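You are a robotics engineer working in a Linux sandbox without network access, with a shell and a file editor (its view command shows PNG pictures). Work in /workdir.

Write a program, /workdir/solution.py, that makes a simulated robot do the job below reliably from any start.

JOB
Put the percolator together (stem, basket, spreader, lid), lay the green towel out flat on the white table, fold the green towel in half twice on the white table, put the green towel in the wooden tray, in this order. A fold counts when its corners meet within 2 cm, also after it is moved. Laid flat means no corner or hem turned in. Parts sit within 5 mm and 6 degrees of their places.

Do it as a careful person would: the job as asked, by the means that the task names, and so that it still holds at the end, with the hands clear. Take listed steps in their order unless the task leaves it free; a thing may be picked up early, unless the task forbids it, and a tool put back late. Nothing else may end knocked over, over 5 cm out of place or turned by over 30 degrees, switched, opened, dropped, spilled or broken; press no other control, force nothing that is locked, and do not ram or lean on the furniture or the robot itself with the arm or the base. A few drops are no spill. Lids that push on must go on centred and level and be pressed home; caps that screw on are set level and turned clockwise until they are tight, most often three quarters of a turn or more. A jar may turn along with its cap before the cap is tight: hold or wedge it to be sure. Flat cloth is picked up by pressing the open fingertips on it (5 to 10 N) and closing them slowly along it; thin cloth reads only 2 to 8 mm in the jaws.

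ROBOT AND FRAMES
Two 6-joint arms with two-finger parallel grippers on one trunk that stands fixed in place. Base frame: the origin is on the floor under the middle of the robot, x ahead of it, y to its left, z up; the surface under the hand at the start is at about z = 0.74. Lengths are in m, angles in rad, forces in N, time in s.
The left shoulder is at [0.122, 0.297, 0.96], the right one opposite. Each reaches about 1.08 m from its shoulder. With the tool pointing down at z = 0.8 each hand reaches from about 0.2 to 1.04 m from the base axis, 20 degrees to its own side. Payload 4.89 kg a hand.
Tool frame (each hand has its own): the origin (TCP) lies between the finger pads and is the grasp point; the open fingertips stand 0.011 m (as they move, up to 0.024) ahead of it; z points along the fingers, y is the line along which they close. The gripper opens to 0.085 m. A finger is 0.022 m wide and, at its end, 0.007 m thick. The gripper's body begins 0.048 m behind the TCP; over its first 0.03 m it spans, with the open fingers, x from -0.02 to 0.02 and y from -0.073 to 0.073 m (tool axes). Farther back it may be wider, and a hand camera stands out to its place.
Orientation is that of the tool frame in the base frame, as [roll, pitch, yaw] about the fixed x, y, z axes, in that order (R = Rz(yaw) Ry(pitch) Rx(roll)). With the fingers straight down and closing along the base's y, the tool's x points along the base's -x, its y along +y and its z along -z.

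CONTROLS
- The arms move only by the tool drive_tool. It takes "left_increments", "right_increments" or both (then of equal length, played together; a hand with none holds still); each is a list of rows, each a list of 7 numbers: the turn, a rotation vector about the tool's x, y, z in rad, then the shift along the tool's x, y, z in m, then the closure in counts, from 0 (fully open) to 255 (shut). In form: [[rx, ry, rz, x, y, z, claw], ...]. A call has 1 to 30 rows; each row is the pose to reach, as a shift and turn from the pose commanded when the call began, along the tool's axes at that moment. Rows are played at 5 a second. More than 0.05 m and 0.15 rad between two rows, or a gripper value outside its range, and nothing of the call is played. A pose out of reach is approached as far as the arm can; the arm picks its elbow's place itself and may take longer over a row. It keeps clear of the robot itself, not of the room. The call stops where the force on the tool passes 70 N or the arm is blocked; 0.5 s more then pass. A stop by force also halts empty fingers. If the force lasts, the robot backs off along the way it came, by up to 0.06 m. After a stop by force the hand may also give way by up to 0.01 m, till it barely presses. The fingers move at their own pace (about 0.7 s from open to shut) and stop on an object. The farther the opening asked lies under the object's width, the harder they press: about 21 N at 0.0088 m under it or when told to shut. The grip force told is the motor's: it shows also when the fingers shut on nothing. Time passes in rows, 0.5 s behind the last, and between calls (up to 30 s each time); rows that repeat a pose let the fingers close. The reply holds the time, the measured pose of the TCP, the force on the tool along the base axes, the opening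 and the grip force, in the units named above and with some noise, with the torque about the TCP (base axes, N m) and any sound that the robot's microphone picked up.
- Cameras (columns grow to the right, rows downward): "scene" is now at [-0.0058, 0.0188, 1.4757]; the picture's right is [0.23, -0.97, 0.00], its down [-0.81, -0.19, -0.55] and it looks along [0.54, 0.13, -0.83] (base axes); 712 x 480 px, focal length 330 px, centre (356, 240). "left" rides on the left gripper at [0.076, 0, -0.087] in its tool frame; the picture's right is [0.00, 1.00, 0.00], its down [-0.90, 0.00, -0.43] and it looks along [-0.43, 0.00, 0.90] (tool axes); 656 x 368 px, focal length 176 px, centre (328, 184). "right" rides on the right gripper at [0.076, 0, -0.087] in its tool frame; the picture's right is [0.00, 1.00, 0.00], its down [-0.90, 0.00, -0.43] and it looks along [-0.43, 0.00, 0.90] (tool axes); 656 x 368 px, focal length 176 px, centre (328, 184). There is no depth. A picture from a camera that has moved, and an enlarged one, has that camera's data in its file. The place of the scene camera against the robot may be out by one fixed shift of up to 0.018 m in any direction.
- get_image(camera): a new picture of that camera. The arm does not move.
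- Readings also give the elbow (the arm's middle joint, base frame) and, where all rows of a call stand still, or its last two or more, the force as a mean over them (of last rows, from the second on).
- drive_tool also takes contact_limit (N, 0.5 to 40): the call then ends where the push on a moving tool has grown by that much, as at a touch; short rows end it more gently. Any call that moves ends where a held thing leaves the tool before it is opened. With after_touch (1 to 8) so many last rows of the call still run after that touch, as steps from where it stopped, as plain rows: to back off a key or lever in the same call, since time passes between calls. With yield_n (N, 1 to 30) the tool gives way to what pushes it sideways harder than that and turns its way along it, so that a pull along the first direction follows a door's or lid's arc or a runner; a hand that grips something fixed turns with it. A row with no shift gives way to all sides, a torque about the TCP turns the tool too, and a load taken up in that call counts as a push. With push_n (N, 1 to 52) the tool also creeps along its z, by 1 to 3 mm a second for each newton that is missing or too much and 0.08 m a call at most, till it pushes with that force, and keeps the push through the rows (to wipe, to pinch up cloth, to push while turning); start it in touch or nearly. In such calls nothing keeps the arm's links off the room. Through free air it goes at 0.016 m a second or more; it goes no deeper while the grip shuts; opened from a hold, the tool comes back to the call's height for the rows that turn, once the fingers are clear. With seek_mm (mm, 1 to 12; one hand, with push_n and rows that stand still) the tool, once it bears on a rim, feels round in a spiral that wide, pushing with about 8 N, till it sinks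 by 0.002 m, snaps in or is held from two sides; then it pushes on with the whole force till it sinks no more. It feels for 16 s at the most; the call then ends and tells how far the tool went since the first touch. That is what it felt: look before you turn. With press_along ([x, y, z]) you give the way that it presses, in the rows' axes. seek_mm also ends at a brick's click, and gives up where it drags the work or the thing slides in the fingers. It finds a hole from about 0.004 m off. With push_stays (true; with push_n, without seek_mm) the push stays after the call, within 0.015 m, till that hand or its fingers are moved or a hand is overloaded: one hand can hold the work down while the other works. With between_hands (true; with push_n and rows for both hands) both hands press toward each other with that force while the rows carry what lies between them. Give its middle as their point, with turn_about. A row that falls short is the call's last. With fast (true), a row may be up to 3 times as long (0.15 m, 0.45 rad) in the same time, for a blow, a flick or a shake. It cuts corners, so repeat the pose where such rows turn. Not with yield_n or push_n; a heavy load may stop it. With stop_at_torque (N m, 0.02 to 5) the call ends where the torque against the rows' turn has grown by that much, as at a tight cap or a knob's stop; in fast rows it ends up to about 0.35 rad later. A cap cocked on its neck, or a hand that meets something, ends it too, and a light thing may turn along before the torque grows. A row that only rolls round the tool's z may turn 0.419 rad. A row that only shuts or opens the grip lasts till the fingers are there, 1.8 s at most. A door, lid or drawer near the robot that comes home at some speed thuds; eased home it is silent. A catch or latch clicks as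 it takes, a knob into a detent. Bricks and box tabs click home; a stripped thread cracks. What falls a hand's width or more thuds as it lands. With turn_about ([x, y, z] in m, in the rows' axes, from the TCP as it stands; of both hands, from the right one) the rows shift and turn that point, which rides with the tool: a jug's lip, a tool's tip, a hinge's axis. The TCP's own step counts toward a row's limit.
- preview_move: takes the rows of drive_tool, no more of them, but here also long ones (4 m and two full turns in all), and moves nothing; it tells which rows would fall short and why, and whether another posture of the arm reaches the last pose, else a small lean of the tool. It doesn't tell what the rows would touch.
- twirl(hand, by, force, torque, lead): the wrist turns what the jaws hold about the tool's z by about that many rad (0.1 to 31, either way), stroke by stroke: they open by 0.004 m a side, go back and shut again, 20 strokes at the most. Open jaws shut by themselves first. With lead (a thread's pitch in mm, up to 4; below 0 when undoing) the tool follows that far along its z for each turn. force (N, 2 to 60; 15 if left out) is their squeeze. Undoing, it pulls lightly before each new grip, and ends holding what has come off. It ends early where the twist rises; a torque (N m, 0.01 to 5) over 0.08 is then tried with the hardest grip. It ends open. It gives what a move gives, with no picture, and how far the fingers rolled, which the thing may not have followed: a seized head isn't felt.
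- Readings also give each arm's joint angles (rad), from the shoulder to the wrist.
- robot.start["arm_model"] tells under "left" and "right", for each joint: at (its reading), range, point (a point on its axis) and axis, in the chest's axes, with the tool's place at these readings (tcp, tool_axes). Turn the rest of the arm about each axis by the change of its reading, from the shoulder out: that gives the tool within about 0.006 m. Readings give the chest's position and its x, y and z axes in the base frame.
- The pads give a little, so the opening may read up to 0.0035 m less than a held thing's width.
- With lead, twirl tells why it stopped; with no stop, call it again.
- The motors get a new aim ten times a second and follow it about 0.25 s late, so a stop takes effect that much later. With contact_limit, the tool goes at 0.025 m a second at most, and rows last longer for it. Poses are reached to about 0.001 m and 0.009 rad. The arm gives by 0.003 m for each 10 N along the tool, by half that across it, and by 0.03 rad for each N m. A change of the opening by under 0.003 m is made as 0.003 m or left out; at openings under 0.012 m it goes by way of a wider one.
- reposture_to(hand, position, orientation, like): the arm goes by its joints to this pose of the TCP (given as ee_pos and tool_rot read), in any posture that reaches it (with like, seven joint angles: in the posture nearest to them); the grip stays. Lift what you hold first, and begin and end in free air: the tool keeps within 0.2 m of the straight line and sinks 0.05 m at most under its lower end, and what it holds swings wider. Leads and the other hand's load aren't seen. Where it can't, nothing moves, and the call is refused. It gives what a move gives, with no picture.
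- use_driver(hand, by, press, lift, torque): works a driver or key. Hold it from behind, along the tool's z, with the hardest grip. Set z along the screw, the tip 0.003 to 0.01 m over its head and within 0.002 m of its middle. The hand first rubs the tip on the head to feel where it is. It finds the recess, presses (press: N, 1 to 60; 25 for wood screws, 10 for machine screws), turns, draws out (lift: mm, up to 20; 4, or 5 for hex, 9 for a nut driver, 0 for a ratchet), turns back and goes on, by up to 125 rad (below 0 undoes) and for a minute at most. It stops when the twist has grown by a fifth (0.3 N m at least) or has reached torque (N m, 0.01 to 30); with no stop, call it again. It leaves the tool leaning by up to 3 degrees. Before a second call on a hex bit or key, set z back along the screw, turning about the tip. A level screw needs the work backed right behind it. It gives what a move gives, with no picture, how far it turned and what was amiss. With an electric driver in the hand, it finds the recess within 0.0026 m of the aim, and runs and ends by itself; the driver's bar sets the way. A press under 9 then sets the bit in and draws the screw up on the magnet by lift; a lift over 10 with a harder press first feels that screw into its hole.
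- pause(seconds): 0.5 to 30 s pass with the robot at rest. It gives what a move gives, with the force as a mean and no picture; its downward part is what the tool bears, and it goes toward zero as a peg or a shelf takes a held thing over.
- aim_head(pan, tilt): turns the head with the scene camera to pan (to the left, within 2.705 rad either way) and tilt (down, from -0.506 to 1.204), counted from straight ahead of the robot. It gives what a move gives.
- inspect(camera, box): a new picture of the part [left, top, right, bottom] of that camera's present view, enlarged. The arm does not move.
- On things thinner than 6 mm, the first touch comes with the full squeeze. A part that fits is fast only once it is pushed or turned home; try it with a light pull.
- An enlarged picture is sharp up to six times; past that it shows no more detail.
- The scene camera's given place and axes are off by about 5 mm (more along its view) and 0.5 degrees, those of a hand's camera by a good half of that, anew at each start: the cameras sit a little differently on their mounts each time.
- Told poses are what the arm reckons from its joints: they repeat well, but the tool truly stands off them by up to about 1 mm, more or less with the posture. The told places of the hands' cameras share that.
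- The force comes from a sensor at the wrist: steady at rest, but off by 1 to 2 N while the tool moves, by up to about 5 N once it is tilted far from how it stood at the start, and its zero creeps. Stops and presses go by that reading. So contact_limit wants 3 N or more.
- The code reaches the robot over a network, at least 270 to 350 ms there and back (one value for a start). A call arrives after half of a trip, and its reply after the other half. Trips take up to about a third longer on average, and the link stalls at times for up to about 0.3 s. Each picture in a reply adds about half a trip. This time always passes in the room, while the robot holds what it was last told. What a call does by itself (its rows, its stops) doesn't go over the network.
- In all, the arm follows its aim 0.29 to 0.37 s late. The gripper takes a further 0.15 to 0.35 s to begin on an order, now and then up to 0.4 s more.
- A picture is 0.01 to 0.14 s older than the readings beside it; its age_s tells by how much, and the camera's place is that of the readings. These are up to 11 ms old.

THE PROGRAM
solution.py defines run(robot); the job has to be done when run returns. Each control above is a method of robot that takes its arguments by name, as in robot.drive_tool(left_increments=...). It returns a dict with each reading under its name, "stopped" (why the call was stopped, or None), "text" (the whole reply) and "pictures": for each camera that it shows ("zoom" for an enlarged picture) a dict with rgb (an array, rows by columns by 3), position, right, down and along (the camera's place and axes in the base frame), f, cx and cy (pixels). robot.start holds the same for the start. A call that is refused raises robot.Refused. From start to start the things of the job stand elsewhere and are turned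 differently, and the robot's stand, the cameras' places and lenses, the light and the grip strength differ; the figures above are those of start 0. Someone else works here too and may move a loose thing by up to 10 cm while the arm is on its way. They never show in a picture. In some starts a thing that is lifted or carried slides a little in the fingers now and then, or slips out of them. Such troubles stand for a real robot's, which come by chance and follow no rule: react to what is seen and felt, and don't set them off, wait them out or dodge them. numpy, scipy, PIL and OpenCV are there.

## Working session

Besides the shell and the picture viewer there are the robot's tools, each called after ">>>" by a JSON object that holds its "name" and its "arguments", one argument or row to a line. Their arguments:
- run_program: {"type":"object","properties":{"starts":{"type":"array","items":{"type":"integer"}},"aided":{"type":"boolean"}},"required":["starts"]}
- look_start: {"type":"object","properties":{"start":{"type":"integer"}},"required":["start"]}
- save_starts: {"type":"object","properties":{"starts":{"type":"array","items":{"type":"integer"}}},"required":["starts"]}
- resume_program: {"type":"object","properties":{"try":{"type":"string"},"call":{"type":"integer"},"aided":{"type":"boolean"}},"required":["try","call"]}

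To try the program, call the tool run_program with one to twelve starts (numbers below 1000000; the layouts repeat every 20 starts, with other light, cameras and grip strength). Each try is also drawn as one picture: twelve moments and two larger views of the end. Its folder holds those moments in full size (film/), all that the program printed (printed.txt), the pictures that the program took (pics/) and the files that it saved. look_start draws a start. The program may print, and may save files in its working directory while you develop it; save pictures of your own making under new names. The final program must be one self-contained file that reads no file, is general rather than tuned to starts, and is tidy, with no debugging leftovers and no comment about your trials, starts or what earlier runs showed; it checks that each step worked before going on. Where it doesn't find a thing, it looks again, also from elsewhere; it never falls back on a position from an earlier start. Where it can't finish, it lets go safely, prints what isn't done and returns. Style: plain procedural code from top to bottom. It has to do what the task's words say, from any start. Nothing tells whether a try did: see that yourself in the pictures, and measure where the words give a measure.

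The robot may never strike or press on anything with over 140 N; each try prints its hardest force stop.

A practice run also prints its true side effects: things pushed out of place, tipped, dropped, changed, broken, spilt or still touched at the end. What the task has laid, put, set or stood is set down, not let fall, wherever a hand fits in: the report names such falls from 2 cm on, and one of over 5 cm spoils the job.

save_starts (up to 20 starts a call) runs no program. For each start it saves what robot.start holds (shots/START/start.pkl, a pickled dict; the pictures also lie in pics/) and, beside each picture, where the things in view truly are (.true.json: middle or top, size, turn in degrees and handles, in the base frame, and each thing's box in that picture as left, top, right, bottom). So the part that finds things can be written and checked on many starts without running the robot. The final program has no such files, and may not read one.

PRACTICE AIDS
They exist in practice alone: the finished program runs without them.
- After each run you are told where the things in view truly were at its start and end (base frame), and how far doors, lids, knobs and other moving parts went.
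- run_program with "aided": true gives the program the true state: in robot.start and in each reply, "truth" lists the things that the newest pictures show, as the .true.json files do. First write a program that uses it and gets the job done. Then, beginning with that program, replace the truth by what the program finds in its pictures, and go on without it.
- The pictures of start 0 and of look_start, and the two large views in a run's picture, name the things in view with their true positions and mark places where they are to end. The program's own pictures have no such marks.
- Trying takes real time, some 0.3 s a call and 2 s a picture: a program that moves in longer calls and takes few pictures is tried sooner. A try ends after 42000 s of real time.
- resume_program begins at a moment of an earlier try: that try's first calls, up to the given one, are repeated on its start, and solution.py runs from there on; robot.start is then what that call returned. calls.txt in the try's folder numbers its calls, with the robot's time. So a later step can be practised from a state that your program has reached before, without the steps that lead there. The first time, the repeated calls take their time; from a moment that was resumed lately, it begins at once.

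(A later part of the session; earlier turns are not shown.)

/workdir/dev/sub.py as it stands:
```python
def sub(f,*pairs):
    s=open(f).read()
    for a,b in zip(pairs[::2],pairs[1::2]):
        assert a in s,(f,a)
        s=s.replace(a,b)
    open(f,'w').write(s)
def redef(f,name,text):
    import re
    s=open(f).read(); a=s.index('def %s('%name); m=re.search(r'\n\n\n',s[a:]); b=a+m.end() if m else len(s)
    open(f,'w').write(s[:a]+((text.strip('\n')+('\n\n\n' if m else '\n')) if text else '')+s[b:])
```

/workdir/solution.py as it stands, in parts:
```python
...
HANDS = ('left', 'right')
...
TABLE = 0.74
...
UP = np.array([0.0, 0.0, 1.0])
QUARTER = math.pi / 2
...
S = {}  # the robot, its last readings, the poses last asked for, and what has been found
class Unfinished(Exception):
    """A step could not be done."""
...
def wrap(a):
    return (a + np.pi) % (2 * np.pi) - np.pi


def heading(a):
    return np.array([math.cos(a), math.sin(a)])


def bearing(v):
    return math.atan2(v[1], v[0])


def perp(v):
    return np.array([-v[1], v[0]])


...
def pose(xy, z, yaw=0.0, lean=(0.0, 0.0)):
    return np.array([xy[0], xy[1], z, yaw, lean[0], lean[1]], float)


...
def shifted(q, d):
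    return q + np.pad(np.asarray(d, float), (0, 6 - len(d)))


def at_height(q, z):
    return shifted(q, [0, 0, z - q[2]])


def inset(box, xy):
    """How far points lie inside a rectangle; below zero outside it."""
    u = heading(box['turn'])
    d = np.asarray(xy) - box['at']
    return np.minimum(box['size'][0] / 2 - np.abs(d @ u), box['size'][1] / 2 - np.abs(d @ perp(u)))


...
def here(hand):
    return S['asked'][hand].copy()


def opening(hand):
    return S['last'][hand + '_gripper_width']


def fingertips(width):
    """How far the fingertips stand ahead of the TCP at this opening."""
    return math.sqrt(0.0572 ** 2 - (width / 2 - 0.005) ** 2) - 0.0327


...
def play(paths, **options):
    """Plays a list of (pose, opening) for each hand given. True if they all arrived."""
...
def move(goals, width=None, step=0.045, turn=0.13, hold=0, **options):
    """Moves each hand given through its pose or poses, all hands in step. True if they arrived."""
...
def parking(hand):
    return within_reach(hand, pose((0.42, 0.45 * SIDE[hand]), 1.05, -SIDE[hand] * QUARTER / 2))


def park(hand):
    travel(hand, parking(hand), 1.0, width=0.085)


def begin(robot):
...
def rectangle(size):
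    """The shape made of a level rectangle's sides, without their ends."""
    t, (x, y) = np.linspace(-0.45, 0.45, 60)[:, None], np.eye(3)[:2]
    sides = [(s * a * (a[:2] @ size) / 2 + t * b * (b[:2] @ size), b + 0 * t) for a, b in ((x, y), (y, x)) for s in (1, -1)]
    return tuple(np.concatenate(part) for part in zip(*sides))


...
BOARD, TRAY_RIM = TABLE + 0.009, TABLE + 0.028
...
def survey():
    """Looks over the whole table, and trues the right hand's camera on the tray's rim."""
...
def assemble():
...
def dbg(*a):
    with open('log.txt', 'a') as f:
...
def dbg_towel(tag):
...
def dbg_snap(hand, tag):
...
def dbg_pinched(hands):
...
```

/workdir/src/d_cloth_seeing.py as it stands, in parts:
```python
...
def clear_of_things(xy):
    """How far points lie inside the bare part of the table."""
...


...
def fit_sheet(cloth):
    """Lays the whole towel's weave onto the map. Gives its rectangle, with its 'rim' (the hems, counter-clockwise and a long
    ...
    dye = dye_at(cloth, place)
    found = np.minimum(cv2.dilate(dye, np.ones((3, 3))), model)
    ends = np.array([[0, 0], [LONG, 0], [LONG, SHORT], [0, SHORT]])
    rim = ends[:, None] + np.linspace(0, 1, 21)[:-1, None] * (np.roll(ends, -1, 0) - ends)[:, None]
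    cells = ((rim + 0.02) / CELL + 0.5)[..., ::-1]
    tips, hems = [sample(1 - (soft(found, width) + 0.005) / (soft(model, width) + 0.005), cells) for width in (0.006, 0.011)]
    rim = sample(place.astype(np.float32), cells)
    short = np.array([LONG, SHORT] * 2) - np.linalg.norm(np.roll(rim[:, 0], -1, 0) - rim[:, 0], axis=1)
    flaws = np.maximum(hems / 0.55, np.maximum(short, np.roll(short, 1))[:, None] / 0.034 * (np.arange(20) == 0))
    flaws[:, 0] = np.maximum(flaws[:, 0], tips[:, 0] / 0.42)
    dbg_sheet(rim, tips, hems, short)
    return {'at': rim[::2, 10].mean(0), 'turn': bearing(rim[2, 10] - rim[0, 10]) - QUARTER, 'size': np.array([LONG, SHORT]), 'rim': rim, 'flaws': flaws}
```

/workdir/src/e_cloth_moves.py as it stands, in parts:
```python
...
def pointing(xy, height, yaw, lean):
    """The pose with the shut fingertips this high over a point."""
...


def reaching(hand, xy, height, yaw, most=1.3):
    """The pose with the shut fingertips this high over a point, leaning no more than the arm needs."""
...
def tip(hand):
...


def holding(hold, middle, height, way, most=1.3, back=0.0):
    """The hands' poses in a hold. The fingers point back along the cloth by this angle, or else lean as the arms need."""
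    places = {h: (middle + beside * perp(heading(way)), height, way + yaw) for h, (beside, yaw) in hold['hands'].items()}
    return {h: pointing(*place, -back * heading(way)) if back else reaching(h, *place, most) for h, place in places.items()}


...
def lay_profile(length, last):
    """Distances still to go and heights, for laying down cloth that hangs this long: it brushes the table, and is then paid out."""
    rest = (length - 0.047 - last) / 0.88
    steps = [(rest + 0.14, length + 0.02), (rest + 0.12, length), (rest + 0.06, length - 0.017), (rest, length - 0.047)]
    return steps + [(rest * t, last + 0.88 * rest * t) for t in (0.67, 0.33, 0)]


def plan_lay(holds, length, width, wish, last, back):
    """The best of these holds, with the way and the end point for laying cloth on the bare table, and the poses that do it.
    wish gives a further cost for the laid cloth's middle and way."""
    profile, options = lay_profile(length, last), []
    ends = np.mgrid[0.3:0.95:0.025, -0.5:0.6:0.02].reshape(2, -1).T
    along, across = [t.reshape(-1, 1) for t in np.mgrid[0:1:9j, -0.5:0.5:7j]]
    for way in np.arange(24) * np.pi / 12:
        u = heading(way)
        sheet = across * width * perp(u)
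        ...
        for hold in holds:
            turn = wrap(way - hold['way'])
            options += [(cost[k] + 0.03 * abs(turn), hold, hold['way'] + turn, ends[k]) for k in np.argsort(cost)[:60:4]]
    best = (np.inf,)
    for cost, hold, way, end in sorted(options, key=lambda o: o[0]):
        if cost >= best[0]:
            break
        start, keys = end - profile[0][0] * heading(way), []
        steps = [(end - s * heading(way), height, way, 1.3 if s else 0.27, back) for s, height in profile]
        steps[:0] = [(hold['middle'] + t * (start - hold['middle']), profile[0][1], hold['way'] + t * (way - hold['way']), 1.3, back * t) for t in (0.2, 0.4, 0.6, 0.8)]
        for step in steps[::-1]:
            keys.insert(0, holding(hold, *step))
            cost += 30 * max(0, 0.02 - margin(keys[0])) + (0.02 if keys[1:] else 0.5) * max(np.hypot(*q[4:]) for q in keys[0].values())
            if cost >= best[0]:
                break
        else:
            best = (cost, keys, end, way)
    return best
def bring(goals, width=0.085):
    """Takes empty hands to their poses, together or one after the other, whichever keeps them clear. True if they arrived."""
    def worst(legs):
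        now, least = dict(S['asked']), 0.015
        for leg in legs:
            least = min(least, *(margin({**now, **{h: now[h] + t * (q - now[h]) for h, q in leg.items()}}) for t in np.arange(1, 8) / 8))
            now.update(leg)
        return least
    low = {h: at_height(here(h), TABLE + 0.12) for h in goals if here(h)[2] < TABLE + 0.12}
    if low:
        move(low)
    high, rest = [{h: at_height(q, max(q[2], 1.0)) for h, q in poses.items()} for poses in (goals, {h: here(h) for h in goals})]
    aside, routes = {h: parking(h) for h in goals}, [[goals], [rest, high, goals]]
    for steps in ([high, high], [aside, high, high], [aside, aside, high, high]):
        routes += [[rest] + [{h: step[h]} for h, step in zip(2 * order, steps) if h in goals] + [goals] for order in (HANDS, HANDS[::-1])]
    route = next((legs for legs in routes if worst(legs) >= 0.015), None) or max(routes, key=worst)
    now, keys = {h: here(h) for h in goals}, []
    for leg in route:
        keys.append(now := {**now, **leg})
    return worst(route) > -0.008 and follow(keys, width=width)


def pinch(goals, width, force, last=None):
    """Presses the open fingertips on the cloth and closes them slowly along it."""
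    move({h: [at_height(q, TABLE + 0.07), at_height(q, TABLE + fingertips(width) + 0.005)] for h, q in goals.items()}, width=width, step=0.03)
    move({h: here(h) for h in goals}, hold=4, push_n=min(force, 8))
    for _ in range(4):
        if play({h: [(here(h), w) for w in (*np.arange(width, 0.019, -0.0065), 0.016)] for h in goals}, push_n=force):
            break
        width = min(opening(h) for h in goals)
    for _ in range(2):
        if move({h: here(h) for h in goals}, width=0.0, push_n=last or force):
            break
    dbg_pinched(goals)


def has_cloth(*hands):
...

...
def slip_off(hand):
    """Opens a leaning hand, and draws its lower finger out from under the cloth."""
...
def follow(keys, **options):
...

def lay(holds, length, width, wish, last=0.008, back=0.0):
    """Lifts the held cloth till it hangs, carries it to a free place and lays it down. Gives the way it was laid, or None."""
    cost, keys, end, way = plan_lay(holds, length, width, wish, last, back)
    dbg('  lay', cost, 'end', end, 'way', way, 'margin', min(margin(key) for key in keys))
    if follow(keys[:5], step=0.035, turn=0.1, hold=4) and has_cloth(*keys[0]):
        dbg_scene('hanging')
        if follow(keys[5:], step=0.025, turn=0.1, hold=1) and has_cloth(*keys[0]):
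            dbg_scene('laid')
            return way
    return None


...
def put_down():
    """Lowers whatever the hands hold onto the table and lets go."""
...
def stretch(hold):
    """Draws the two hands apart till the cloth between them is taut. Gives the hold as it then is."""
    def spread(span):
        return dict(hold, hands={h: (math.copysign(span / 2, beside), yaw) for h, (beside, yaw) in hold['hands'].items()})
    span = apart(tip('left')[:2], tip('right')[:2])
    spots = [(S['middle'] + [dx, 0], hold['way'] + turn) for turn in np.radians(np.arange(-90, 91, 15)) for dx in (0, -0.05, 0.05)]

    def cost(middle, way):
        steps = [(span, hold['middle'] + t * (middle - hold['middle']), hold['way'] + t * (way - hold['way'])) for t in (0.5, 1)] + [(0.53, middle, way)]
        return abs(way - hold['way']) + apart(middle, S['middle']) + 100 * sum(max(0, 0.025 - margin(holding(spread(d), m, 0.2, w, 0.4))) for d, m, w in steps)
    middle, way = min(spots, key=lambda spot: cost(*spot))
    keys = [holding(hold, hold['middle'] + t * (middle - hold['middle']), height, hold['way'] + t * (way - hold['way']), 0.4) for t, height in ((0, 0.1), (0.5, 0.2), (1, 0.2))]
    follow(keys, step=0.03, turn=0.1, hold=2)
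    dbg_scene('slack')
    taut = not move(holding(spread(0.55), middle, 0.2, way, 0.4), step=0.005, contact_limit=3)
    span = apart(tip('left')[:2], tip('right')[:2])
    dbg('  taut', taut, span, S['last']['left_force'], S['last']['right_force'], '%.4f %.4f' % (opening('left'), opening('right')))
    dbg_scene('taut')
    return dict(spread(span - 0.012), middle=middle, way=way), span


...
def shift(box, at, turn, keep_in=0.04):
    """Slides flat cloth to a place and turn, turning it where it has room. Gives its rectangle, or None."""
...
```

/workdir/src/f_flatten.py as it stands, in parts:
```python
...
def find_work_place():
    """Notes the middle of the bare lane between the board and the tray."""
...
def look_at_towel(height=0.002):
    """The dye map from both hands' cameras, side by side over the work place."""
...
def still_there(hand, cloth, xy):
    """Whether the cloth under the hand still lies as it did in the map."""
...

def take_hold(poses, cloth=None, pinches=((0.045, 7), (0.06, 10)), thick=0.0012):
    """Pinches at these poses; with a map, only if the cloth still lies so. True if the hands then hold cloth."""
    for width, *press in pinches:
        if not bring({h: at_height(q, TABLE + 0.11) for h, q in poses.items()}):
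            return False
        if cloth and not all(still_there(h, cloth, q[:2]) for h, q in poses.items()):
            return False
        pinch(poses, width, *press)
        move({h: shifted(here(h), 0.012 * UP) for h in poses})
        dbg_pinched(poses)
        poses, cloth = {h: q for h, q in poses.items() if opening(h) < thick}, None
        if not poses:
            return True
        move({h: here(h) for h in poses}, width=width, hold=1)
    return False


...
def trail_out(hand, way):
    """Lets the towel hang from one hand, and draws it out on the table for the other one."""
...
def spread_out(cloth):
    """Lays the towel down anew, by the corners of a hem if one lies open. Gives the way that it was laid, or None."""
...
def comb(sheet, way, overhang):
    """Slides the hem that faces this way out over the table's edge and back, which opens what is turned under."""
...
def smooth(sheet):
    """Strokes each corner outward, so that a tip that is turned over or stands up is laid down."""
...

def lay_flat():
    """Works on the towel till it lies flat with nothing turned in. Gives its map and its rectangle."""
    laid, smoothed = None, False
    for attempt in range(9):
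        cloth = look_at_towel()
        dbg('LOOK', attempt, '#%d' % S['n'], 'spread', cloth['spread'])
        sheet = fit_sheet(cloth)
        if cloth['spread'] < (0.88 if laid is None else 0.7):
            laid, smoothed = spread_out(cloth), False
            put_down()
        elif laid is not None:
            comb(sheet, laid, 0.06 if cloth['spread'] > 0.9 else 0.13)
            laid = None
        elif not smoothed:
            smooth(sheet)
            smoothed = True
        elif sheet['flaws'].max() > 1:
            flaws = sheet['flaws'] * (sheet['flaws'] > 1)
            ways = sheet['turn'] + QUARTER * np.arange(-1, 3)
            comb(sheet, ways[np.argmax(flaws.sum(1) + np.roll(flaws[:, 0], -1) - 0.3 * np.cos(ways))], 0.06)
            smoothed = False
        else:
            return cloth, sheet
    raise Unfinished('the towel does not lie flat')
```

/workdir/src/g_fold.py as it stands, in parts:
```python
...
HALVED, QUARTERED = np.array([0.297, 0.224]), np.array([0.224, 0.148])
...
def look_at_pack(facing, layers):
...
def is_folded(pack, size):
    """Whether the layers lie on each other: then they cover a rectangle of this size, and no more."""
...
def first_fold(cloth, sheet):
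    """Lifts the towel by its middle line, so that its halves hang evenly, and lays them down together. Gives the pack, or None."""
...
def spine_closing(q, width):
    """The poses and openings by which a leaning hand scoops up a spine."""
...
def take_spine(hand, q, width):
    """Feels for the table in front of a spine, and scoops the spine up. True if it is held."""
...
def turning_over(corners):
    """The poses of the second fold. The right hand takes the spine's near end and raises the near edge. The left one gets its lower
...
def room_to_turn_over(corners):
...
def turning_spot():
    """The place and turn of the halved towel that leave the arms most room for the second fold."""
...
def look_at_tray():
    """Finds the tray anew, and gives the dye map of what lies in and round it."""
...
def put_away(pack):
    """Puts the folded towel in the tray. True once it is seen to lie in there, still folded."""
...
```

```bash
cd /workdir && cat dev/debug.py dev/build.py dev/r1.py dev/r2.py dev/l.sh dev/flog.sh dev/sub.py dev/zoom.py
```

```text
import pickle, time, traceback
np.set_printoptions(precision=4, suppress=True, linewidth=200, legacy='1.25')
_T0 = time.time()
NAMES = {'pot': 'percolator pot', 'stem': 'pump stem', 'basket': 'coffee basket', 'spreader': 'spreader disc', 'lid': 'percolator lid'}
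def _fmt(a):
    if isinstance(a, (float, np.floating)): return '%.3f' % a
    if isinstance(a, (tuple, list)): return '(' + ' '.join(_fmt(x) for x in a) + ')'
    return str(a)
def dbg(*a):
    with open('log.txt', 'a') as f:
        f.write('%3d %4.0f ' % (S.get('calls', 0), S['last'].get('clock', 0)) + ' '.join(_fmt(x) for x in a) + '\n')
def truth():
    return S.get('truth', {})
def dbg_picture(pic):
    S['n'] = S.get('n', 0) + 1
    pickle.dump({'pic': pic, 'truth': truth(), 'asked': dict(S['asked']), 'call': S.get('calls', 0), 'S': {k: S[k] for k in ('table', 'board', 'tray', 'mount', 'pot') if k in S}}, open('shot%03d.pkl' % S['n'], 'wb'))
def dbg_part(tag, name, place, share):
    t = truth().get(NAMES[name])
    e = ''
    if t:
        e = 'err %s tilt %.1f/%d' % (np.round(1000 * (point_on(place, PARTS[name]['top'] / 2) - t['centre'] + ([0.0105, 0, 0] if name == 'pot' else 0)), 1), math.degrees(math.atan(np.hypot(*place[3:5]))), t['tilt'])
    dbg(tag, name, '#%d' % S['n'], place[:5], share, e)
def dbg_furniture():
    S.setdefault('furn', {}).update({k: v for k, v in truth().items() if k in FURN.values()})
    dbg('furniture', *[(k, S[k]['score'], S[k]['at'], S[k]['turn'], 'err', np.round(1000 * (S[k]['at'] - S['furn'][n].get('top', S['furn'][n].get('centre'))[:2])) if n in S['furn'] else '?') for k, n in FURN.items()])
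def dbg_scene(tag):
    if not S.get('peek', True): return
    r = S['robot'].inspect(camera='scene', box=[200, 40, 620, 323])
    S['k'] = S.get('k', 0) + 1
    cv2.imwrite('peek%02d_%s.png' % (S['k'], tag), r['pictures']['zoom']['rgb'][..., ::-1])
    dbg_towel('    peek%02d %s' % (S['k'], tag))
def dbg_towel(tag):
    t = truth().get('green towel')
    if t:
        C = np.array(t['own_corners'])
        dbg(tag, str(np.round(C * 1000).astype(int).tolist()).replace(' ', ''), 'open', t['lies_open'], 'top', t['top_z'], 'd01,02,03,12,13,23', [int(1000 * apart(C[i], C[j])) for i in range(4) for j in range(i + 1, 4)])
def dbg_corners(cloth, corners):
    t = truth().get('green towel')
    C = np.array(t['own_corners'])[:, :2] if t else np.zeros((1, 2))
    dbg('  corners #%d' % S['n'], *['%.2f k%d c%d:%d' % (c['score'], c.get('kind', 9), np.linalg.norm(C - c['at'], axis=1).argmin(), 1000 * np.linalg.norm(C - c['at'], axis=1).min()) for c in corners[:6]])
    dbg_towel('    truth')
def dbg_sheet(rim, tips, hems, short):
    t = truth().get('green towel')
    C = np.array(t['own_corners']) if t else np.zeros((4, 3))
    d = np.linalg.norm(rim[:, :1] - C[None, :, :2], axis=2)
    dbg('  sheet', ' '.join('c%d:%2d z%2d b%.2f h%.2f s%2d |' % (d[i].argmin(), 1000 * d[i].min(), 1000 * C[d[i].argmin(), 2] - 740, tips[i, 0], hems[i].max(), 1000 * short[i]) for i in range(4)), t and t['lies_open'], t and t['top_z'])
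def dbg_pack(corners, lengths, spread):
    dbg('  pack #%d' % S['n'], np.round(lengths.T.ravel() * 1000), 'fill', spread * LONG * SHORT / np.prod(lengths.mean(0)))
    dbg_towel('    truth')
def dbg_snap(hand, tag):
    snap(hand, tip(hand), 0.09, tag)
def dbg_pinched(hands):
    dbg('  pinched', *[(h, here(h)[:4], '%.4f' % opening(h), '%.0f' % S['last'][h + '_grip_force']) for h in hands])
    if S.get('more'):
        picture('left', tip('left'), 0.05); dbg_towel('   ')
FURN = {'table': 'white table', 'board': 'draining board', 'tray': 'linen tray'}
class _Spy:
    def __init__(self, robot):
        self._r = robot; self.start = robot.start; self.Refused = robot.Refused
    def __getattr__(self, k):
        f = getattr(self._r, k)
        def g(**kw):
            r = f(**kw)
            S['calls'] = S.get('calls', 0) + 1
            t = r.get('truth')
            if t and r.get('pictures'):
                S['truth'] = {o['name']: o for o in (t['things'] if isinstance(t, dict) else t)}
            return r
        return g
def _safe(f):
    def g(*a, **k):
        try: return f(*a, **k)
        except Exception: dbg('DBG FAILED', traceback.format_exc()[-200:])
    return g
for _k in [k for k in globals() if k.startswith('dbg_')]: globals()[_k] = _safe(globals()[_k])
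_run = run
def run(robot):
    try:
        _run(_Spy(robot))
    except Exception:
        dbg(" | ".join(traceback.format_exc().strip().split("\n")[-4:]))
        print(traceback.format_exc()[-150:])
    dbg('real time %.0f' % (time.time() - _T0))
def restore(robot):
    S.update(robot=robot, lens={}, mount={h: np.zeros(6) for h in HANDS})
    S['last'] = robot.pause(seconds=0.5)
    S['asked'] = {h: measured(h) for h in HANDS}
    S['width'] = {h: opening(h) if opening(h) > 0.012 else 0.0 for h in HANDS}
    for h in HANDS:
        pic, q = robot.get_image(camera=h)['pictures'][h], measured(h)
        R = axes(q)
        S['lens'][h] = dict(pic, position=R.T @ (pic['position'] - q[:3]), **{k: R.T @ pic[k] for k in ('right', 'down', 'along')})
    S.update(S0); S['assembled'] = True
    find_work_place()
def true_corners():
    return np.array(truth()['green towel']['own_corners'])
def snap(hand, at, radius, tag):
    p = picture(hand, np.asarray(at, float), radius)
    S['k'] = S.get('k', 0) + 1
    cv2.imwrite('peek%02d_%s.png' % (S['k'], tag), p['rgb'][..., ::-1])
    dbg_towel('    peek%02d %s' % (S['k'], tag))
"""build.py dev|final [run file] [shot file for S0]"""
import sys, glob, re, pickle
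import numpy as np
files = sorted(glob.glob('/workdir/src/[a-y]_*.py')) + [sys.argv[2] if len(sys.argv) > 2 else '/workdir/src/z_run.py']
s = ''.join(open(f).read() for f in files)
if sys.argv[1] == 'dev':
    s += open('/workdir/dev/debug.py').read()
    if len(sys.argv) > 3:
        np.set_printoptions(legacy='1.25')
        s += '\nfrom numpy import array\nS0 = ' + repr(pickle.load(open(sys.argv[3], 'rb'))['S']) + '\n'
else:
    s = ''.join(l for l in s.splitlines(True) if not re.match(r'\s*dbg(_\w+)?\(', l))
compile(s, 'solution.py', 'exec')
open('/workdir/solution.py', 'w').write(s)
print(len(s.splitlines()), 'lines')


def run(robot):
    begin(robot)
    survey()
    park('right')
    assemble()
    find_work_place()
    variant = int(1000 * robot.start['right_ee_pos'][0]) % 2
    dbg('middle', S['middle'], 'variant', variant)
    FOLDS[1]['pinches'] = ((0.052, 12, (12, 2)[variant]), (0.06, 14))
    state = lay_flat()
    dbg_towel('FLAT')
    for how in FOLDS:
        state = state and fold(*state, how)
        S['more'] = True
    dbg('RESULT', state and put_away(*state))


def run(robot):
    restore(robot)
    cloth = look_at_towel()
    pack = first_fold(cloth, fit_sheet(cloth))
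    pack = pack and second_fold(pack)
    dbg('RESULT', pack and put_away(pack))
#!/bin/bash
# l.sh [cols scale]: log and peeks of the newest run
d=$(ls -d /workdir/runs/* | tail -1); echo $d
sed 's/ d01,02,03,12,13,23//; s/^ *//; s/  */ /g' $d/log.txt | grep -v "${DROP:-still there}" | cut -c1-170
ls $d/peek* >/dev/null 2>&1 && python3 /workdir/dev/mont.py /workdir/tmp/a.png ${1:-3} ${2:-0.55} $d/peek*
#!/bin/bash
# flog.sh NNN 'starts' from-pattern [drop]
for s in $2; do echo "== $s"; sed -n "/$3/,\$p" /workdir/runs/$1_start$s/log.txt | grep -v "still there 0.9\|slack\|peek.. taut\|force on the tool changed\|^  File\|^    [~_a-z]\|${4:-XXXX}" | sed 's/ d01,02,03,12,13,23//; s/^ *//; s/  */ /g; s/; the commanded.*//; s/\(left\|right\) \[[^]]*\]/\1/g' | cut -c1-${W:-150}; done
def sub(f,*pairs):
    s=open(f).read()
    for a,b in zip(pairs[::2],pairs[1::2]):
        assert a in s,(f,a)
        s=s.replace(a,b)
    open(f,'w').write(s)
def redef(f,name,text):
    import re
    s=open(f).read(); a=s.index('def %s('%name); m=re.search(r'\n\n\n',s[a:]); b=a+m.end() if m else len(s)
    open(f,'w').write(s[:a]+((text.strip('\n')+('\n\n\n' if m else '\n')) if text else '')+s[b:])
"""zoom.py out.png size cx,cy run:shots ..."""
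import sys
src=open('/workdir/dev/plan.py').read().split("if __name__")[0].replace("mid=np.array([0.6,S['table']['at'][1]+0.0]) if C is None else (C.min(0)+C.max(0))/2","mid=np.array(t['centre'][:2])")
exec(src)
size=float(sys.argv[2])
ims=[topview(files_of(a),size/520,(size,size))[0] for a in sys.argv[3:]]
cv2.imwrite(sys.argv[1],grid(ims,min(int(os.environ.get('COLS',3)),len(ims)))[...,::-1])
```

```bash
cd /workdir && cat > /tmp/e.py <<'EOF'
import sys; sys.path.insert(0,'dev')
from sub import *
sub('src/d_cloth_seeing.py', "[:, None] / 0.034 *", "[:, None] / 0.025 *")
sub('src/e_cloth_moves.py',
 '''def holding(hold, middle, height, way, most=1.3, back=0.0):
    """The hands' poses in a hold. The fingers point back along the cloth by this angle, or else lean as the arms need."""
    places = {h: (middle + beside * perp(heading(way)), height, way + yaw) for h, (beside, yaw) in hold['hands'].items()}
    return {h: pointing(*place, -back * heading(way)) if back else reaching(h, *place, most) for h, place in places.items()}''',
 '''def holding(hold, middle, height, way, most=1.3):
    """The hands' poses in a hold."""
    return {h: reaching(h, middle + beside * perp(heading(way)), height, way + yaw, most) for h, (beside, yaw) in hold['hands'].items()}''',
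 'def plan_lay(holds, length, width, wish, last, back):', 'def plan_lay(holds, length, width, wish, last):',
 "1.3 if s else 0.27, back) for", "1.3 if s else 0.27) for",
 ", 1.3, back * t) for t in", ") for t in",
 "def lay(holds, length, width, wish, last=0.008, back=0.0):", "def lay(holds, length, width, wish, last=0.008):",
 "plan_lay(holds, length, width, wish, last, back)", "plan_lay(holds, length, width, wish, last)",
 '''    taut = not move(holding(spread(0.55)''', '''    move(holding(spread(0.55)''',
 "dbg('  taut', taut, span,", "dbg('  taut', span,",
 '''def pinch(goals, width, force, last=None):
    """Presses the open fingertips on the cloth and closes them slowly along it."""
    move({h: [at_height(q, TABLE + 0.07), at_height(q, TABLE + fingertips(width) + 0.005)] for h, q in goals.items()}, width=width, step=0.03)''',
 '''def pinch(goals, width, force, floor=TABLE):
    """Presses the open fingertips on the cloth and closes them slowly along it."""
    move({h: [at_height(q, floor + 0.07), at_height(q, floor + fingertips(width) + 0.005)] for h, q in goals.items()}, width=width, step=0.03)''',
 "push_n=last or force", "push_n=force")
sub('src/f_flatten.py',
 "pinches=((0.045, 7), (0.06, 10)), thick=0.0012):", "pinches=((0.045, 7), (0.06, 10))):",
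 "for width, *press in pinches:", "for width, force in pinches:",
 "pinch(poses, width, *press)", "pinch(poses, width, force)",
 "if opening(h) < thick}", "if not has_cloth(h)}")
redef('src/f_flatten.py','lay_flat','''
def lay_flat():
    """Works on the towel till it lies flat with nothing turned in. Gives its map and its rectangle."""
    laid, combed, smoothed = None, 0, False
    for _ in range(18):
        cloth = look_at_towel()
        dbg('LOOK', _, '#%d' % S['n'], 'spread', cloth['spread'])
        sheet = fit_sheet(cloth)
        flaws = sheet['flaws'] * (sheet['flaws'] > 1)
        if cloth['spread'] < (0.88 if laid is None else 0.7) or (smoothed and combed > 2 and flaws.any()):
            laid, combed, smoothed = spread_out(cloth), 0, False
            put_down()
        elif laid is not None:
            comb(sheet, laid, 0.06 if cloth['spread'] > 0.9 else 0.13)
            laid, combed = None, 1
        elif not smoothed:
            smooth(sheet)
            smoothed = True
        elif flaws.any():
            ways = sheet['turn'] + QUARTER * np.arange(-1, 3)
            comb(sheet, ways[np.argmax(flaws.sum(1) + np.roll(flaws[:, 0], -1) - 0.3 * np.cos(ways))], 0.06)
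            combed, smoothed = combed + 1, False
        else:
            return cloth, sheet
    raise Unfinished('the towel does not lie flat')
''')
redef('src/g_fold.py','second_fold','''
def turn_over(grip, along, over):
    """Plays the second fold, and lets go. True if the near half was carried all the way over."""
    if not take_spine('right', grip, 0.036):
        slip_off('right')
        return False
    steps = [({h: here(h) for h in HANDS}, 0.05)] + along
    paths = {h: [(a[h] + t * (b[h] - a[h]), (wa + t * (wb - wa)) * (h == 'left')) for (a, wa), (b, wb) in zip(steps, steps[1:]) for t in (0.25, 0.5, 0.75, 1)] for h in HANDS}
    held = play(paths) and move(along[-1][0], hold=1) and has_cloth(*HANDS)
    dbg_pinched(HANDS)
    dbg_snap('left', 'shut')
    turned = held and follow(over, step=0.02, hold=1)
    dbg_snap('left', 'down')
    if not turned:
        move({h: shifted(here(h), min(0, TABLE + 0.02 - tip(h)[2]) * UP) for h in HANDS}, step=0.02)
    for h in HANDS:
        slip_off(h)
    return turned


def second_fold(pack):
    """Turns the near half of the halved towel over onto the far one. Gives the new pack, or None."""
    for _ in range(5):
        grip, along, over = turning_over(pack['corners'])
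        dbg('TURN OVER', room_to_turn_over(pack['corners']), pack['at'], pack['turn'])
        if room_to_turn_over(pack['corners']) < 0.012 or clear_of_things(pack['corners']).min() < 0.02:
            spot = turning_spot()
            shift(pack, spot[:2], pack['turn'] + wrap(spot[2] - pack['turn']), 0.03)
        elif (bring({'left': shifted(along[0][0]['left'], [0, 0.05, 0.06]), 'right': shifted(spine_closing(grip, 0.036)[0][0], 0.09 * UP)})
              and still_there('right', pack['cloth'], pack['corners'][0]) and turn_over(grip, along, over)):
            pack = look_at_pack(pack['turn'] + np.pi, 4)
            return pack if is_folded(pack, QUARTERED) else None
        pack = look_at_pack(pack['turn'] - QUARTER, 2)
        if not is_folded(pack, HALVED):
            break
    return None
''')
open('src/g_fold.py','a').write('''

def fetch_from_tray():
    """Takes the towel out of the tray, if it lies in there, and draws it out on the table."""
    points = look_at_tray()['points']
    points = points[inset(S['tray'], points) > 0.05]
    if len(points) > 300:
        q = pose(points[np.linalg.norm(points - points.mean(0), axis=1).argmin()], TABLE + 0.12)
        if bring({'right': q}):
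            pinch({'right': q}, 0.045, 7, TRAY_RIM)
            trail_out('right', bearing(S['middle'] - q[:2]))
            put_down()
''')
open('src/z_run.py','w').write('''

# ---------------------------------------------------------------- the job

def do_towel(to_do):
    """Lays the towel flat, folds it twice and puts it away; where a step turns out badly, it starts over."""
    steps = list(to_do)
    find_work_place()
    for tries in range(4):
        if tries:
            to_do[:] = steps
            put_down()
            fetch_from_tray()
        cloth, sheet = lay_flat()
        dbg_towel('FLAT')
        to_do.pop(0)
        pack = first_fold(cloth, sheet)
        pack = pack and second_fold(pack)
        if pack:
            to_do.pop(0)
            if put_away(pack):
                to_do.pop(0)
                return
    raise Unfinished('the towel did not stay evenly folded')


def stand_clear():
    """Puts down any cloth that is still held, and takes both hands away."""
    try:
        if S.get('assembled'):
            put_down()
        bring({h: parking(h) if 'table' in S else at_height(here(h), 1.05) for h in HANDS})
    except S['robot'].Refused as trouble:
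        print(f'The hands could not be taken away: {trouble}')


def run(robot):
    to_do = ['put the percolator together', 'lay the towel flat', 'fold the towel twice', 'put the towel in the tray']
    begin(robot)
    try:
        survey()
        park('right')
        assemble()
        to_do.pop(0)
        do_towel(to_do)
        print('The job is done.')
    except (Unfinished, robot.Refused) as trouble:
        print(f'Stopped, because {trouble}. Not done: {", ".join(to_do)}.')
    stand_clear()
    dbg('END', to_do)
''')
sub('src/z_run.py', "parking(h) if 'table' in S else at_height(here(h), 1.05) for", "parking(h) for")
EOF
python3 /tmp/e.py && tail -c 300 src/g_fold.py && python3 dev/build.py dev && python3 -m pyflakes solution.py 2>/dev/null | head; grep -n "return False" -A4 src/g_fold.py | tail -8
```

```text
 > 0.05]
    if len(points) > 300:
        q = pose(points[np.linalg.norm(points - points.mean(0), axis=1).argmin()], TABLE + 0.12)
        if bring({'right': q}):
            pinch({'right': q}, 0.045, 7, TRAY_RIM)
            trail_out('right', bearing(S['middle'] - q[:2]))
            put_down()
1862 lines
194-    arrived = arrived and move({'right': keys[1:]}, step=0.02, turn=0.1) and has_cloth('right')
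195-    dbg_snap('right', 'in')
--
214:    return False
215-
216-
217-def fetch_from_tray():
218-    """Takes the towel out of the tray, if it lies in there, and draws it out on the table."""
```

```bash
cd /workdir && sed -i "s/pinch({'right': q}, 0.045, 7, TRAY_RIM)/pinch({'right': q}, 0.045, 7, TABLE + 0.02)/" src/g_fold.py && python3 dev/build.py dev && df -h /workdir | tail -1 && du -sh runs
```

```text
1862 lines
/dev/vda        252G  3.8G   78G   5% /
2.3G	runs
```

>>> {"name": "run_program", "arguments": {
  "starts": [60,61,62,63,64,65,66,67],
  "aided": true
}}

```text
start 60: the program ran to its end; ended at 1288 s after 511 calls; force stops 1, the hardest at 101 N; side effects: none; picture: runs/080_start60/film.png
truly, at the start (base frame, m): pump stem middle [0.611, 0.65, 0.811], turned 152.0 degrees; coffee basket middle [0.445, 0.648, 0.769], turned 88.0 degrees; spreader disc middle [0.333, 0.6, 0.757], turned -102.0 degrees; percolator lid middle [0.339, 0.403, 0.765], turned -118.0 degrees; green towel middle [0.541, 0.255, 0.757], its own corners [[0.517, 0.382, 0.741], [0.453, 0.284, 0.741], [0.621, 0.194, 0.741], [0.587, 0.373, 0.741]], 31% lying open; white table top [0.675, 0.145, 0.74], turned -90.0 degrees; linen tray top [0.554, -0.25, 0.745], turned -73.0 degrees; percolator pot middle [0.545, 0.485, 0.814], turned -90.0 degrees; draining board middle [0.475, 0.545, 0.744], turned -90.0 degrees
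truly, at the end (base frame, m): pump stem middle [0.534, 0.484, 0.815], turned 151.0 degrees; coffee basket middle [0.534, 0.484, 0.833], turned 89.0 degrees; spreader disc middle [0.534, 0.484, 0.861], turned -102.0 degrees; percolator lid middle [0.534, 0.485, 0.89], turned -118.0 degrees; green towel middle [0.542, 0.154, 0.744], its own corners [[0.773, 0.281, 0.741], [0.337, 0.278, 0.741], [0.346, -0.012, 0.741], [0.674, 0.012, 0.741]], 82% lying open; white table top [0.675, 0.145, 0.74], turned -90.0 degrees; linen tray top [0.554, -0.25, 0.745], turned -73.0 degrees; percolator pot middle [0.546, 0.485, 0.814], turned -90.0 degrees; draining board middle [0.475, 0.545, 0.744], turned -90.0 degrees; wooden tray middle [0.554, -0.25, 0.754], turned -73.0 degrees
Stopped, because the towel does not lie flat. Not done: lay the towel flat, fold the towel twice, put the towel in the tray.

start 61: the program ran to its end; ended at 2089 s after 828 calls; force stops 0; side effects: none; picture: runs/080_start61/film.png
truly, at the start (base frame, m): pump stem middle [0.67, 0.492, 0.808], turned -123.0 degrees; coffee basket middle [0.478, 0.463, 0.769], turned -90.0 degrees; spreader disc middle [0.357, 0.5, 0.757], turned -170.0 degrees; percolator lid middle [0.368, 0.299, 0.767], turned -168.0 degrees; green towel middle [0.541, 0.105, 0.757], its own corners [[0.518, 0.231, 0.741], [0.453, 0.134, 0.741], [0.621, 0.044, 0.741], [0.587, 0.223, 0.741]], 31% lying open; white table top [0.675, -0.005, 0.74], turned -90.0 degrees; linen tray top [0.532, -0.443, 0.745], turned -90.0 degrees; percolator pot middle [0.546, 0.335, 0.814], turned -90.0 degrees; draining board middle [0.475, 0.395, 0.744], turned -90.0 degrees
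truly, at the end (base frame, m): pump stem middle [0.535, 0.334, 0.815], turned -124.0 degrees; coffee basket middle [0.534, 0.334, 0.833], turned -90.0 degrees; spreader disc middle [0.534, 0.334, 0.861], turned -170.0 degrees; percolator lid middle [0.536, 0.335, 0.89], turned -168.0 degrees; green towel middle [0.512, 0.014, 0.742], its own corners [[0.363, -0.212, 0.744], [0.417, 0.184, 0.741], [0.659, 0.241, 0.744], [0.654, -0.215, 0.741]], 99% lying open; white table top [0.675, -0.005, 0.74], turned -90.0 degrees; linen tray top [0.532, -0.443, 0.745], turned -90.0 degrees; percolator pot middle [0.546, 0.335, 0.814], turned -90.0 degrees; draining board middle [0.475, 0.395, 0.744], turned -90.0 degrees; wooden tray middle [0.532, -0.443, 0.754], turned -90.0 degrees
Stopped, because the towel does not lie flat. Not done: lay the towel flat, fold the towel twice, put the towel in the tray.

start 62: the program ran to its end; ended at 2948 s after 1201 calls; force stops 1, the hardest at 70 N; side effects: none; picture: runs/080_start62/film.png
truly, at the start (base frame, m): pump stem middle [0.648, 0.604, 0.811], turned -35.0 degrees; coffee basket middle [0.478, 0.563, 0.769], turned -90.0 degrees; spreader disc middle [0.361, 0.549, 0.757], turned 91.0 degrees; percolator lid middle [0.33, 0.403, 0.767], turned 21.0 degrees; green towel middle [0.541, 0.205, 0.757], its own corners [[0.518, 0.331, 0.741], [0.453, 0.234, 0.741], [0.621, 0.144, 0.741], [0.587, 0.323, 0.741]], 31% lying open; white table top [0.675, 0.095, 0.74], turned -90.0 degrees; linen tray top [0.498, -0.316, 0.745], turned -84.0 degrees; percolator pot middle [0.546, 0.435, 0.814], turned -90.0 degrees; draining board middle [0.475, 0.495, 0.744], turned -90.0 degrees; wooden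 tray middle [0.498, -0.316, 0.754], turned -84.0 degrees
truly, at the end (base frame, m): pump stem middle [0.534, 0.434, 0.815], turned -37.0 degrees; coffee basket middle [0.533, 0.434, 0.833], turned -90.0 degrees; spreader disc middle [0.533, 0.434, 0.861], turned 91.0 degrees; percolator lid middle [0.534, 0.435, 0.89], turned 21.0 degrees; green towel middle [0.654, 0.039, 0.743], its own corners [[0.779, 0.179, 0.741], [0.765, 0.174, 0.742], [0.483, 0.104, 0.742], [0.496, 0.112, 0.748]], 51% lying open; white table top [0.675, 0.095, 0.74], turned -90.0 degrees; linen tray top [0.503, -0.288, 0.745], turned -79.0 degrees; percolator pot middle [0.546, 0.435, 0.814], turned -90.0 degrees; draining board middle [0.475, 0.495, 0.744], turned -90.0 degrees; wooden tray middle [0.503, -0.288, 0.754], turned -79.0 degrees
Stopped, because the towel did not stay evenly folded. Not done: fold the towel twice, put the towel in the tray.

start 63: the program ran to its end; ended at 617 s after 261 calls; force stops 0; side effects: none; picture: runs/080_start63/film.png
truly, at the start (base frame, m): pump stem middle [0.713, 0.704, 0.811], turned 17.0 degrees; coffee basket middle [0.579, 0.681, 0.769], turned -165.0 degrees; spreader disc middle [0.425, 0.707, 0.757], turned 50.0 degrees; percolator lid middle [0.468, 0.497, 0.767], turned 98.0 degrees; green towel middle [0.641, 0.305, 0.757], its own corners [[0.618, 0.431, 0.741], [0.553, 0.334, 0.741], [0.721, 0.244, 0.741], [0.687, 0.423, 0.741]], 31% lying open; white table top [0.775, 0.195, 0.74], turned -90.0 degrees; linen tray top [0.643, -0.222, 0.745], turned -116.0 degrees; percolator pot middle [0.646, 0.535, 0.814], turned -90.0 degrees; draining board middle [0.575, 0.595, 0.744], turned -90.0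 degrees
truly, at the end (base frame, m): pump stem middle [0.635, 0.537, 0.815], turned 17.0 degrees; coffee basket middle [0.634, 0.538, 0.833], turned -166.0 degrees; spreader disc middle [0.634, 0.538, 0.861], turned 45.0 degrees; percolator lid middle [0.637, 0.537, 0.89], turned 99.0 degrees; green towel middle [0.642, -0.216, 0.749], its own corners [[0.577, -0.104, 0.75], [0.586, -0.094, 0.747], [0.564, -0.12, 0.751], [0.576, -0.104, 0.753]], 27% lying open; white table top [0.775, 0.195, 0.74], turned -90.0 degrees; linen tray top [0.643, -0.222, 0.745], turned -116.0 degrees; percolator pot middle [0.647, 0.538, 0.814], turned -90.0 degrees; draining board middle [0.575, 0.595, 0.744], turned -90.0 degrees; wooden tray middle [0.643, -0.222, 0.754], turned -116.0 degrees
The job is done.

start 64: the program ran to its end; ended at 2142 s after 876 calls; force stops 2, the hardest at 91 N; side effects: none; picture: runs/080_start64/film.png
truly, at the start (base frame, m): pump stem middle [0.718, 0.541, 0.811], turned 51.0 degrees; coffee basket middle [0.571, 0.498, 0.769], turned 19.0 degrees; spreader disc middle [0.436, 0.52, 0.757], turned -17.0 degrees; percolator lid middle [0.458, 0.327, 0.767], turned -175.0 degrees; green towel middle [0.641, 0.155, 0.757], its own corners [[0.618, 0.281, 0.741], [0.553, 0.184, 0.741], [0.721, 0.094, 0.741], [0.687, 0.273, 0.741]], 31% lying open; white table top [0.775, 0.045, 0.74], turned -90.0 degrees; linen tray top [0.597, -0.373, 0.745], turned -79.0 degrees; percolator pot middle [0.646, 0.385, 0.814], turned -90.0 degrees; draining board middle [0.575, 0.445, 0.744], turned -90.0 degrees
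truly, at the end (base frame, m): pump stem middle [0.634, 0.385, 0.815], turned 46.0 degrees; coffee basket middle [0.633, 0.386, 0.833], turned 15.0 degrees; spreader disc middle [0.633, 0.385, 0.861], turned -17.0 degrees; percolator lid middle [0.635, 0.385, 0.89], turned -173.0 degrees; green towel middle [0.532, 0.064, 0.748], its own corners [[0.639, -0.11, 0.743], [0.524, 0.22, 0.743], [0.594, 0.249, 0.753], [0.516, -0.186, 0.741]], 43% lying open; white table top [0.775, 0.045, 0.74], turned -90.0 degrees; linen tray top [0.597, -0.373, 0.745], turned -79.0 degrees; percolator pot middle [0.646, 0.385, 0.814], turned -90.0 degrees; draining board middle [0.575, 0.445, 0.744], turned -90.0 degrees; wooden tray middle [0.597, -0.373, 0.754], turned -79.0 degrees
Stopped, because the towel does not lie flat. Not done: lay the towel flat, fold the towel twice, put the towel in the tray.

start 65: the program ran to its end; ended at 623 s after 287 calls; force stops 0; side effects: none; picture: runs/080_start65/film.png
truly, at the start (base frame, m): pump stem middle [0.697, 0.583, 0.811], turned 142.0 degrees; coffee basket middle [0.515, 0.569, 0.769], turned 16.0 degrees; spreader disc middle [0.402, 0.571, 0.757], turned 89.0 degrees; percolator lid middle [0.387, 0.401, 0.767], turned -47.0 degrees; green towel middle [0.591, 0.205, 0.757], its own corners [[0.568, 0.331, 0.741], [0.503, 0.234, 0.741], [0.671, 0.144, 0.741], [0.637, 0.323, 0.741]], 31% lying open; white table top [0.725, 0.095, 0.74], turned -90.0 degrees; linen tray top [0.601, -0.329, 0.745], turned -82.0 degrees; percolator pot middle [0.596, 0.435, 0.814], turned -90.0 degrees; draining board middle [0.525, 0.495, 0.744], turned -90.0 degrees; wooden tray middle [0.601, -0.329,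 0.754], turned -82.0 degrees
truly, at the end (base frame, m): pump stem middle [0.585, 0.434, 0.815], turned 136.0 degrees; coffee basket middle [0.585, 0.434, 0.833], turned 15.0 degrees; spreader disc middle [0.585, 0.435, 0.861], turned 89.0 degrees; percolator lid middle [0.585, 0.436, 0.89], turned -44.0 degrees; green towel middle [0.599, -0.322, 0.749], its own corners [[0.481, -0.295, 0.755], [0.477, -0.267, 0.749], [0.479, -0.27, 0.746], [0.485, -0.258, 0.748]], 27% lying open; white table top [0.725, 0.095, 0.74], turned -90.0 degrees; linen tray top [0.601, -0.329, 0.745], turned -82.0 degrees; percolator pot middle [0.596, 0.435, 0.814], turned -90.0 degrees; draining board middle [0.525, 0.495, 0.744], turned -90.0 degrees; wooden tray middle [0.601, -0.329, 0.754], turned -82.0 degrees
The job is done.

start 66: the program ran to its end; ended at 2128 s after 846 calls; force stops 0; side effects: none; picture: runs/080_start66/film.png
truly, at the start (base frame, m): pump stem middle [0.697, 0.618, 0.811], turned -133.0 degrees; coffee basket middle [0.531, 0.682, 0.767], turned 149.0 degrees; spreader disc middle [0.409, 0.672, 0.757], turned -102.0 degrees; percolator lid middle [0.372, 0.437, 0.765], turned -134.0 degrees; green towel middle [0.591, 0.255, 0.757], its own corners [[0.568, 0.381, 0.741], [0.503, 0.284, 0.741], [0.671, 0.194, 0.741], [0.637, 0.373, 0.741]], 31% lying open; white table top [0.725, 0.145, 0.74], turned -90.0 degrees; linen tray top [0.528, -0.253, 0.745], turned -115.0 degrees; percolator pot middle [0.596, 0.485, 0.814], turned -90.0 degrees; draining board middle [0.525, 0.545, 0.744], turned -90.0 degrees; wooden tray middle [0.528, -0.253, 0.754], turned -115.0 degrees
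truly, at the end (base frame, m): pump stem middle [0.584, 0.485, 0.815], turned -133.0 degrees; coffee basket middle [0.585, 0.484, 0.833], turned 148.0 degrees; spreader disc middle [0.585, 0.484, 0.861], turned -101.0 degrees; percolator lid middle [0.585, 0.485, 0.89], turned -134.0 degrees; green towel middle [0.656, 0.121, 0.743], its own corners [[0.438, -0.033, 0.741], [0.859, 0.042, 0.741], [0.871, 0.283, 0.748], [0.42, 0.223, 0.743]], 92% lying open; white table top [0.725, 0.145, 0.74], turned -90.0 degrees; linen tray top [0.528, -0.253, 0.745], turned -115.0 degrees; percolator pot middle [0.595, 0.485, 0.814], turned -90.0 degrees; draining board middle [0.525, 0.545, 0.744], turned -90.0 degrees; wooden tray middle [0.528, -0.253, 0.754], turned -115.0 degrees
Stopped, because the towel does not lie flat. Not done: lay the towel flat, fold the towel twice, put the towel in the tray.

start 67: the program ran to its end; ended at 1420 s after 622 calls; force stops 0; side effects: none; picture: runs/080_start67/film.png
truly, at the start (base frame, m): pump stem middle [0.618, 0.629, 0.811], turned 64.0 degrees; coffee basket middle [0.478, 0.613, 0.769], turned -90.0 degrees; spreader disc middle [0.349, 0.668, 0.757], turned 135.0 degrees; percolator lid middle [0.344, 0.436, 0.767], turned 95.0 degrees; green towel middle [0.541, 0.255, 0.757], its own corners [[0.517, 0.382, 0.741], [0.453, 0.284, 0.741], [0.621, 0.194, 0.741], [0.587, 0.373, 0.741]], 31% lying open; white table top [0.675, 0.145, 0.74], turned -90.0 degrees; linen tray top [0.503, -0.289, 0.745], turned -83.0 degrees; percolator pot middle [0.545, 0.485, 0.814], turned -90.0 degrees; draining board middle [0.475, 0.545, 0.744], turned -90.0 degrees; wooden tray middle [0.503, -0.289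, 0.754], turned -83.0 degrees
truly, at the end (base frame, m): pump stem middle [0.535, 0.486, 0.815], turned 89.0 degrees; coffee basket middle [0.535, 0.487, 0.833], turned -92.0 degrees; spreader disc middle [0.535, 0.486, 0.861], turned 134.0 degrees; percolator lid middle [0.535, 0.485, 0.89], turned 94.0 degrees; green towel middle [0.506, -0.291, 0.749], its own corners [[0.388, -0.233, 0.754], [0.387, -0.257, 0.756], [0.396, -0.219, 0.746], [0.388, -0.234, 0.748]], 27% lying open; white table top [0.675, 0.145, 0.74], turned -90.0 degrees; linen tray top [0.503, -0.289, 0.745], turned -83.0 degrees; percolator pot middle [0.546, 0.485, 0.814], turned -91.0 degrees; draining board middle [0.475, 0.545, 0.744], turned -90.0 degrees; wooden tray middle [0.503, -0.289, 0.754], turned -83.0 degrees
The job is done.
```

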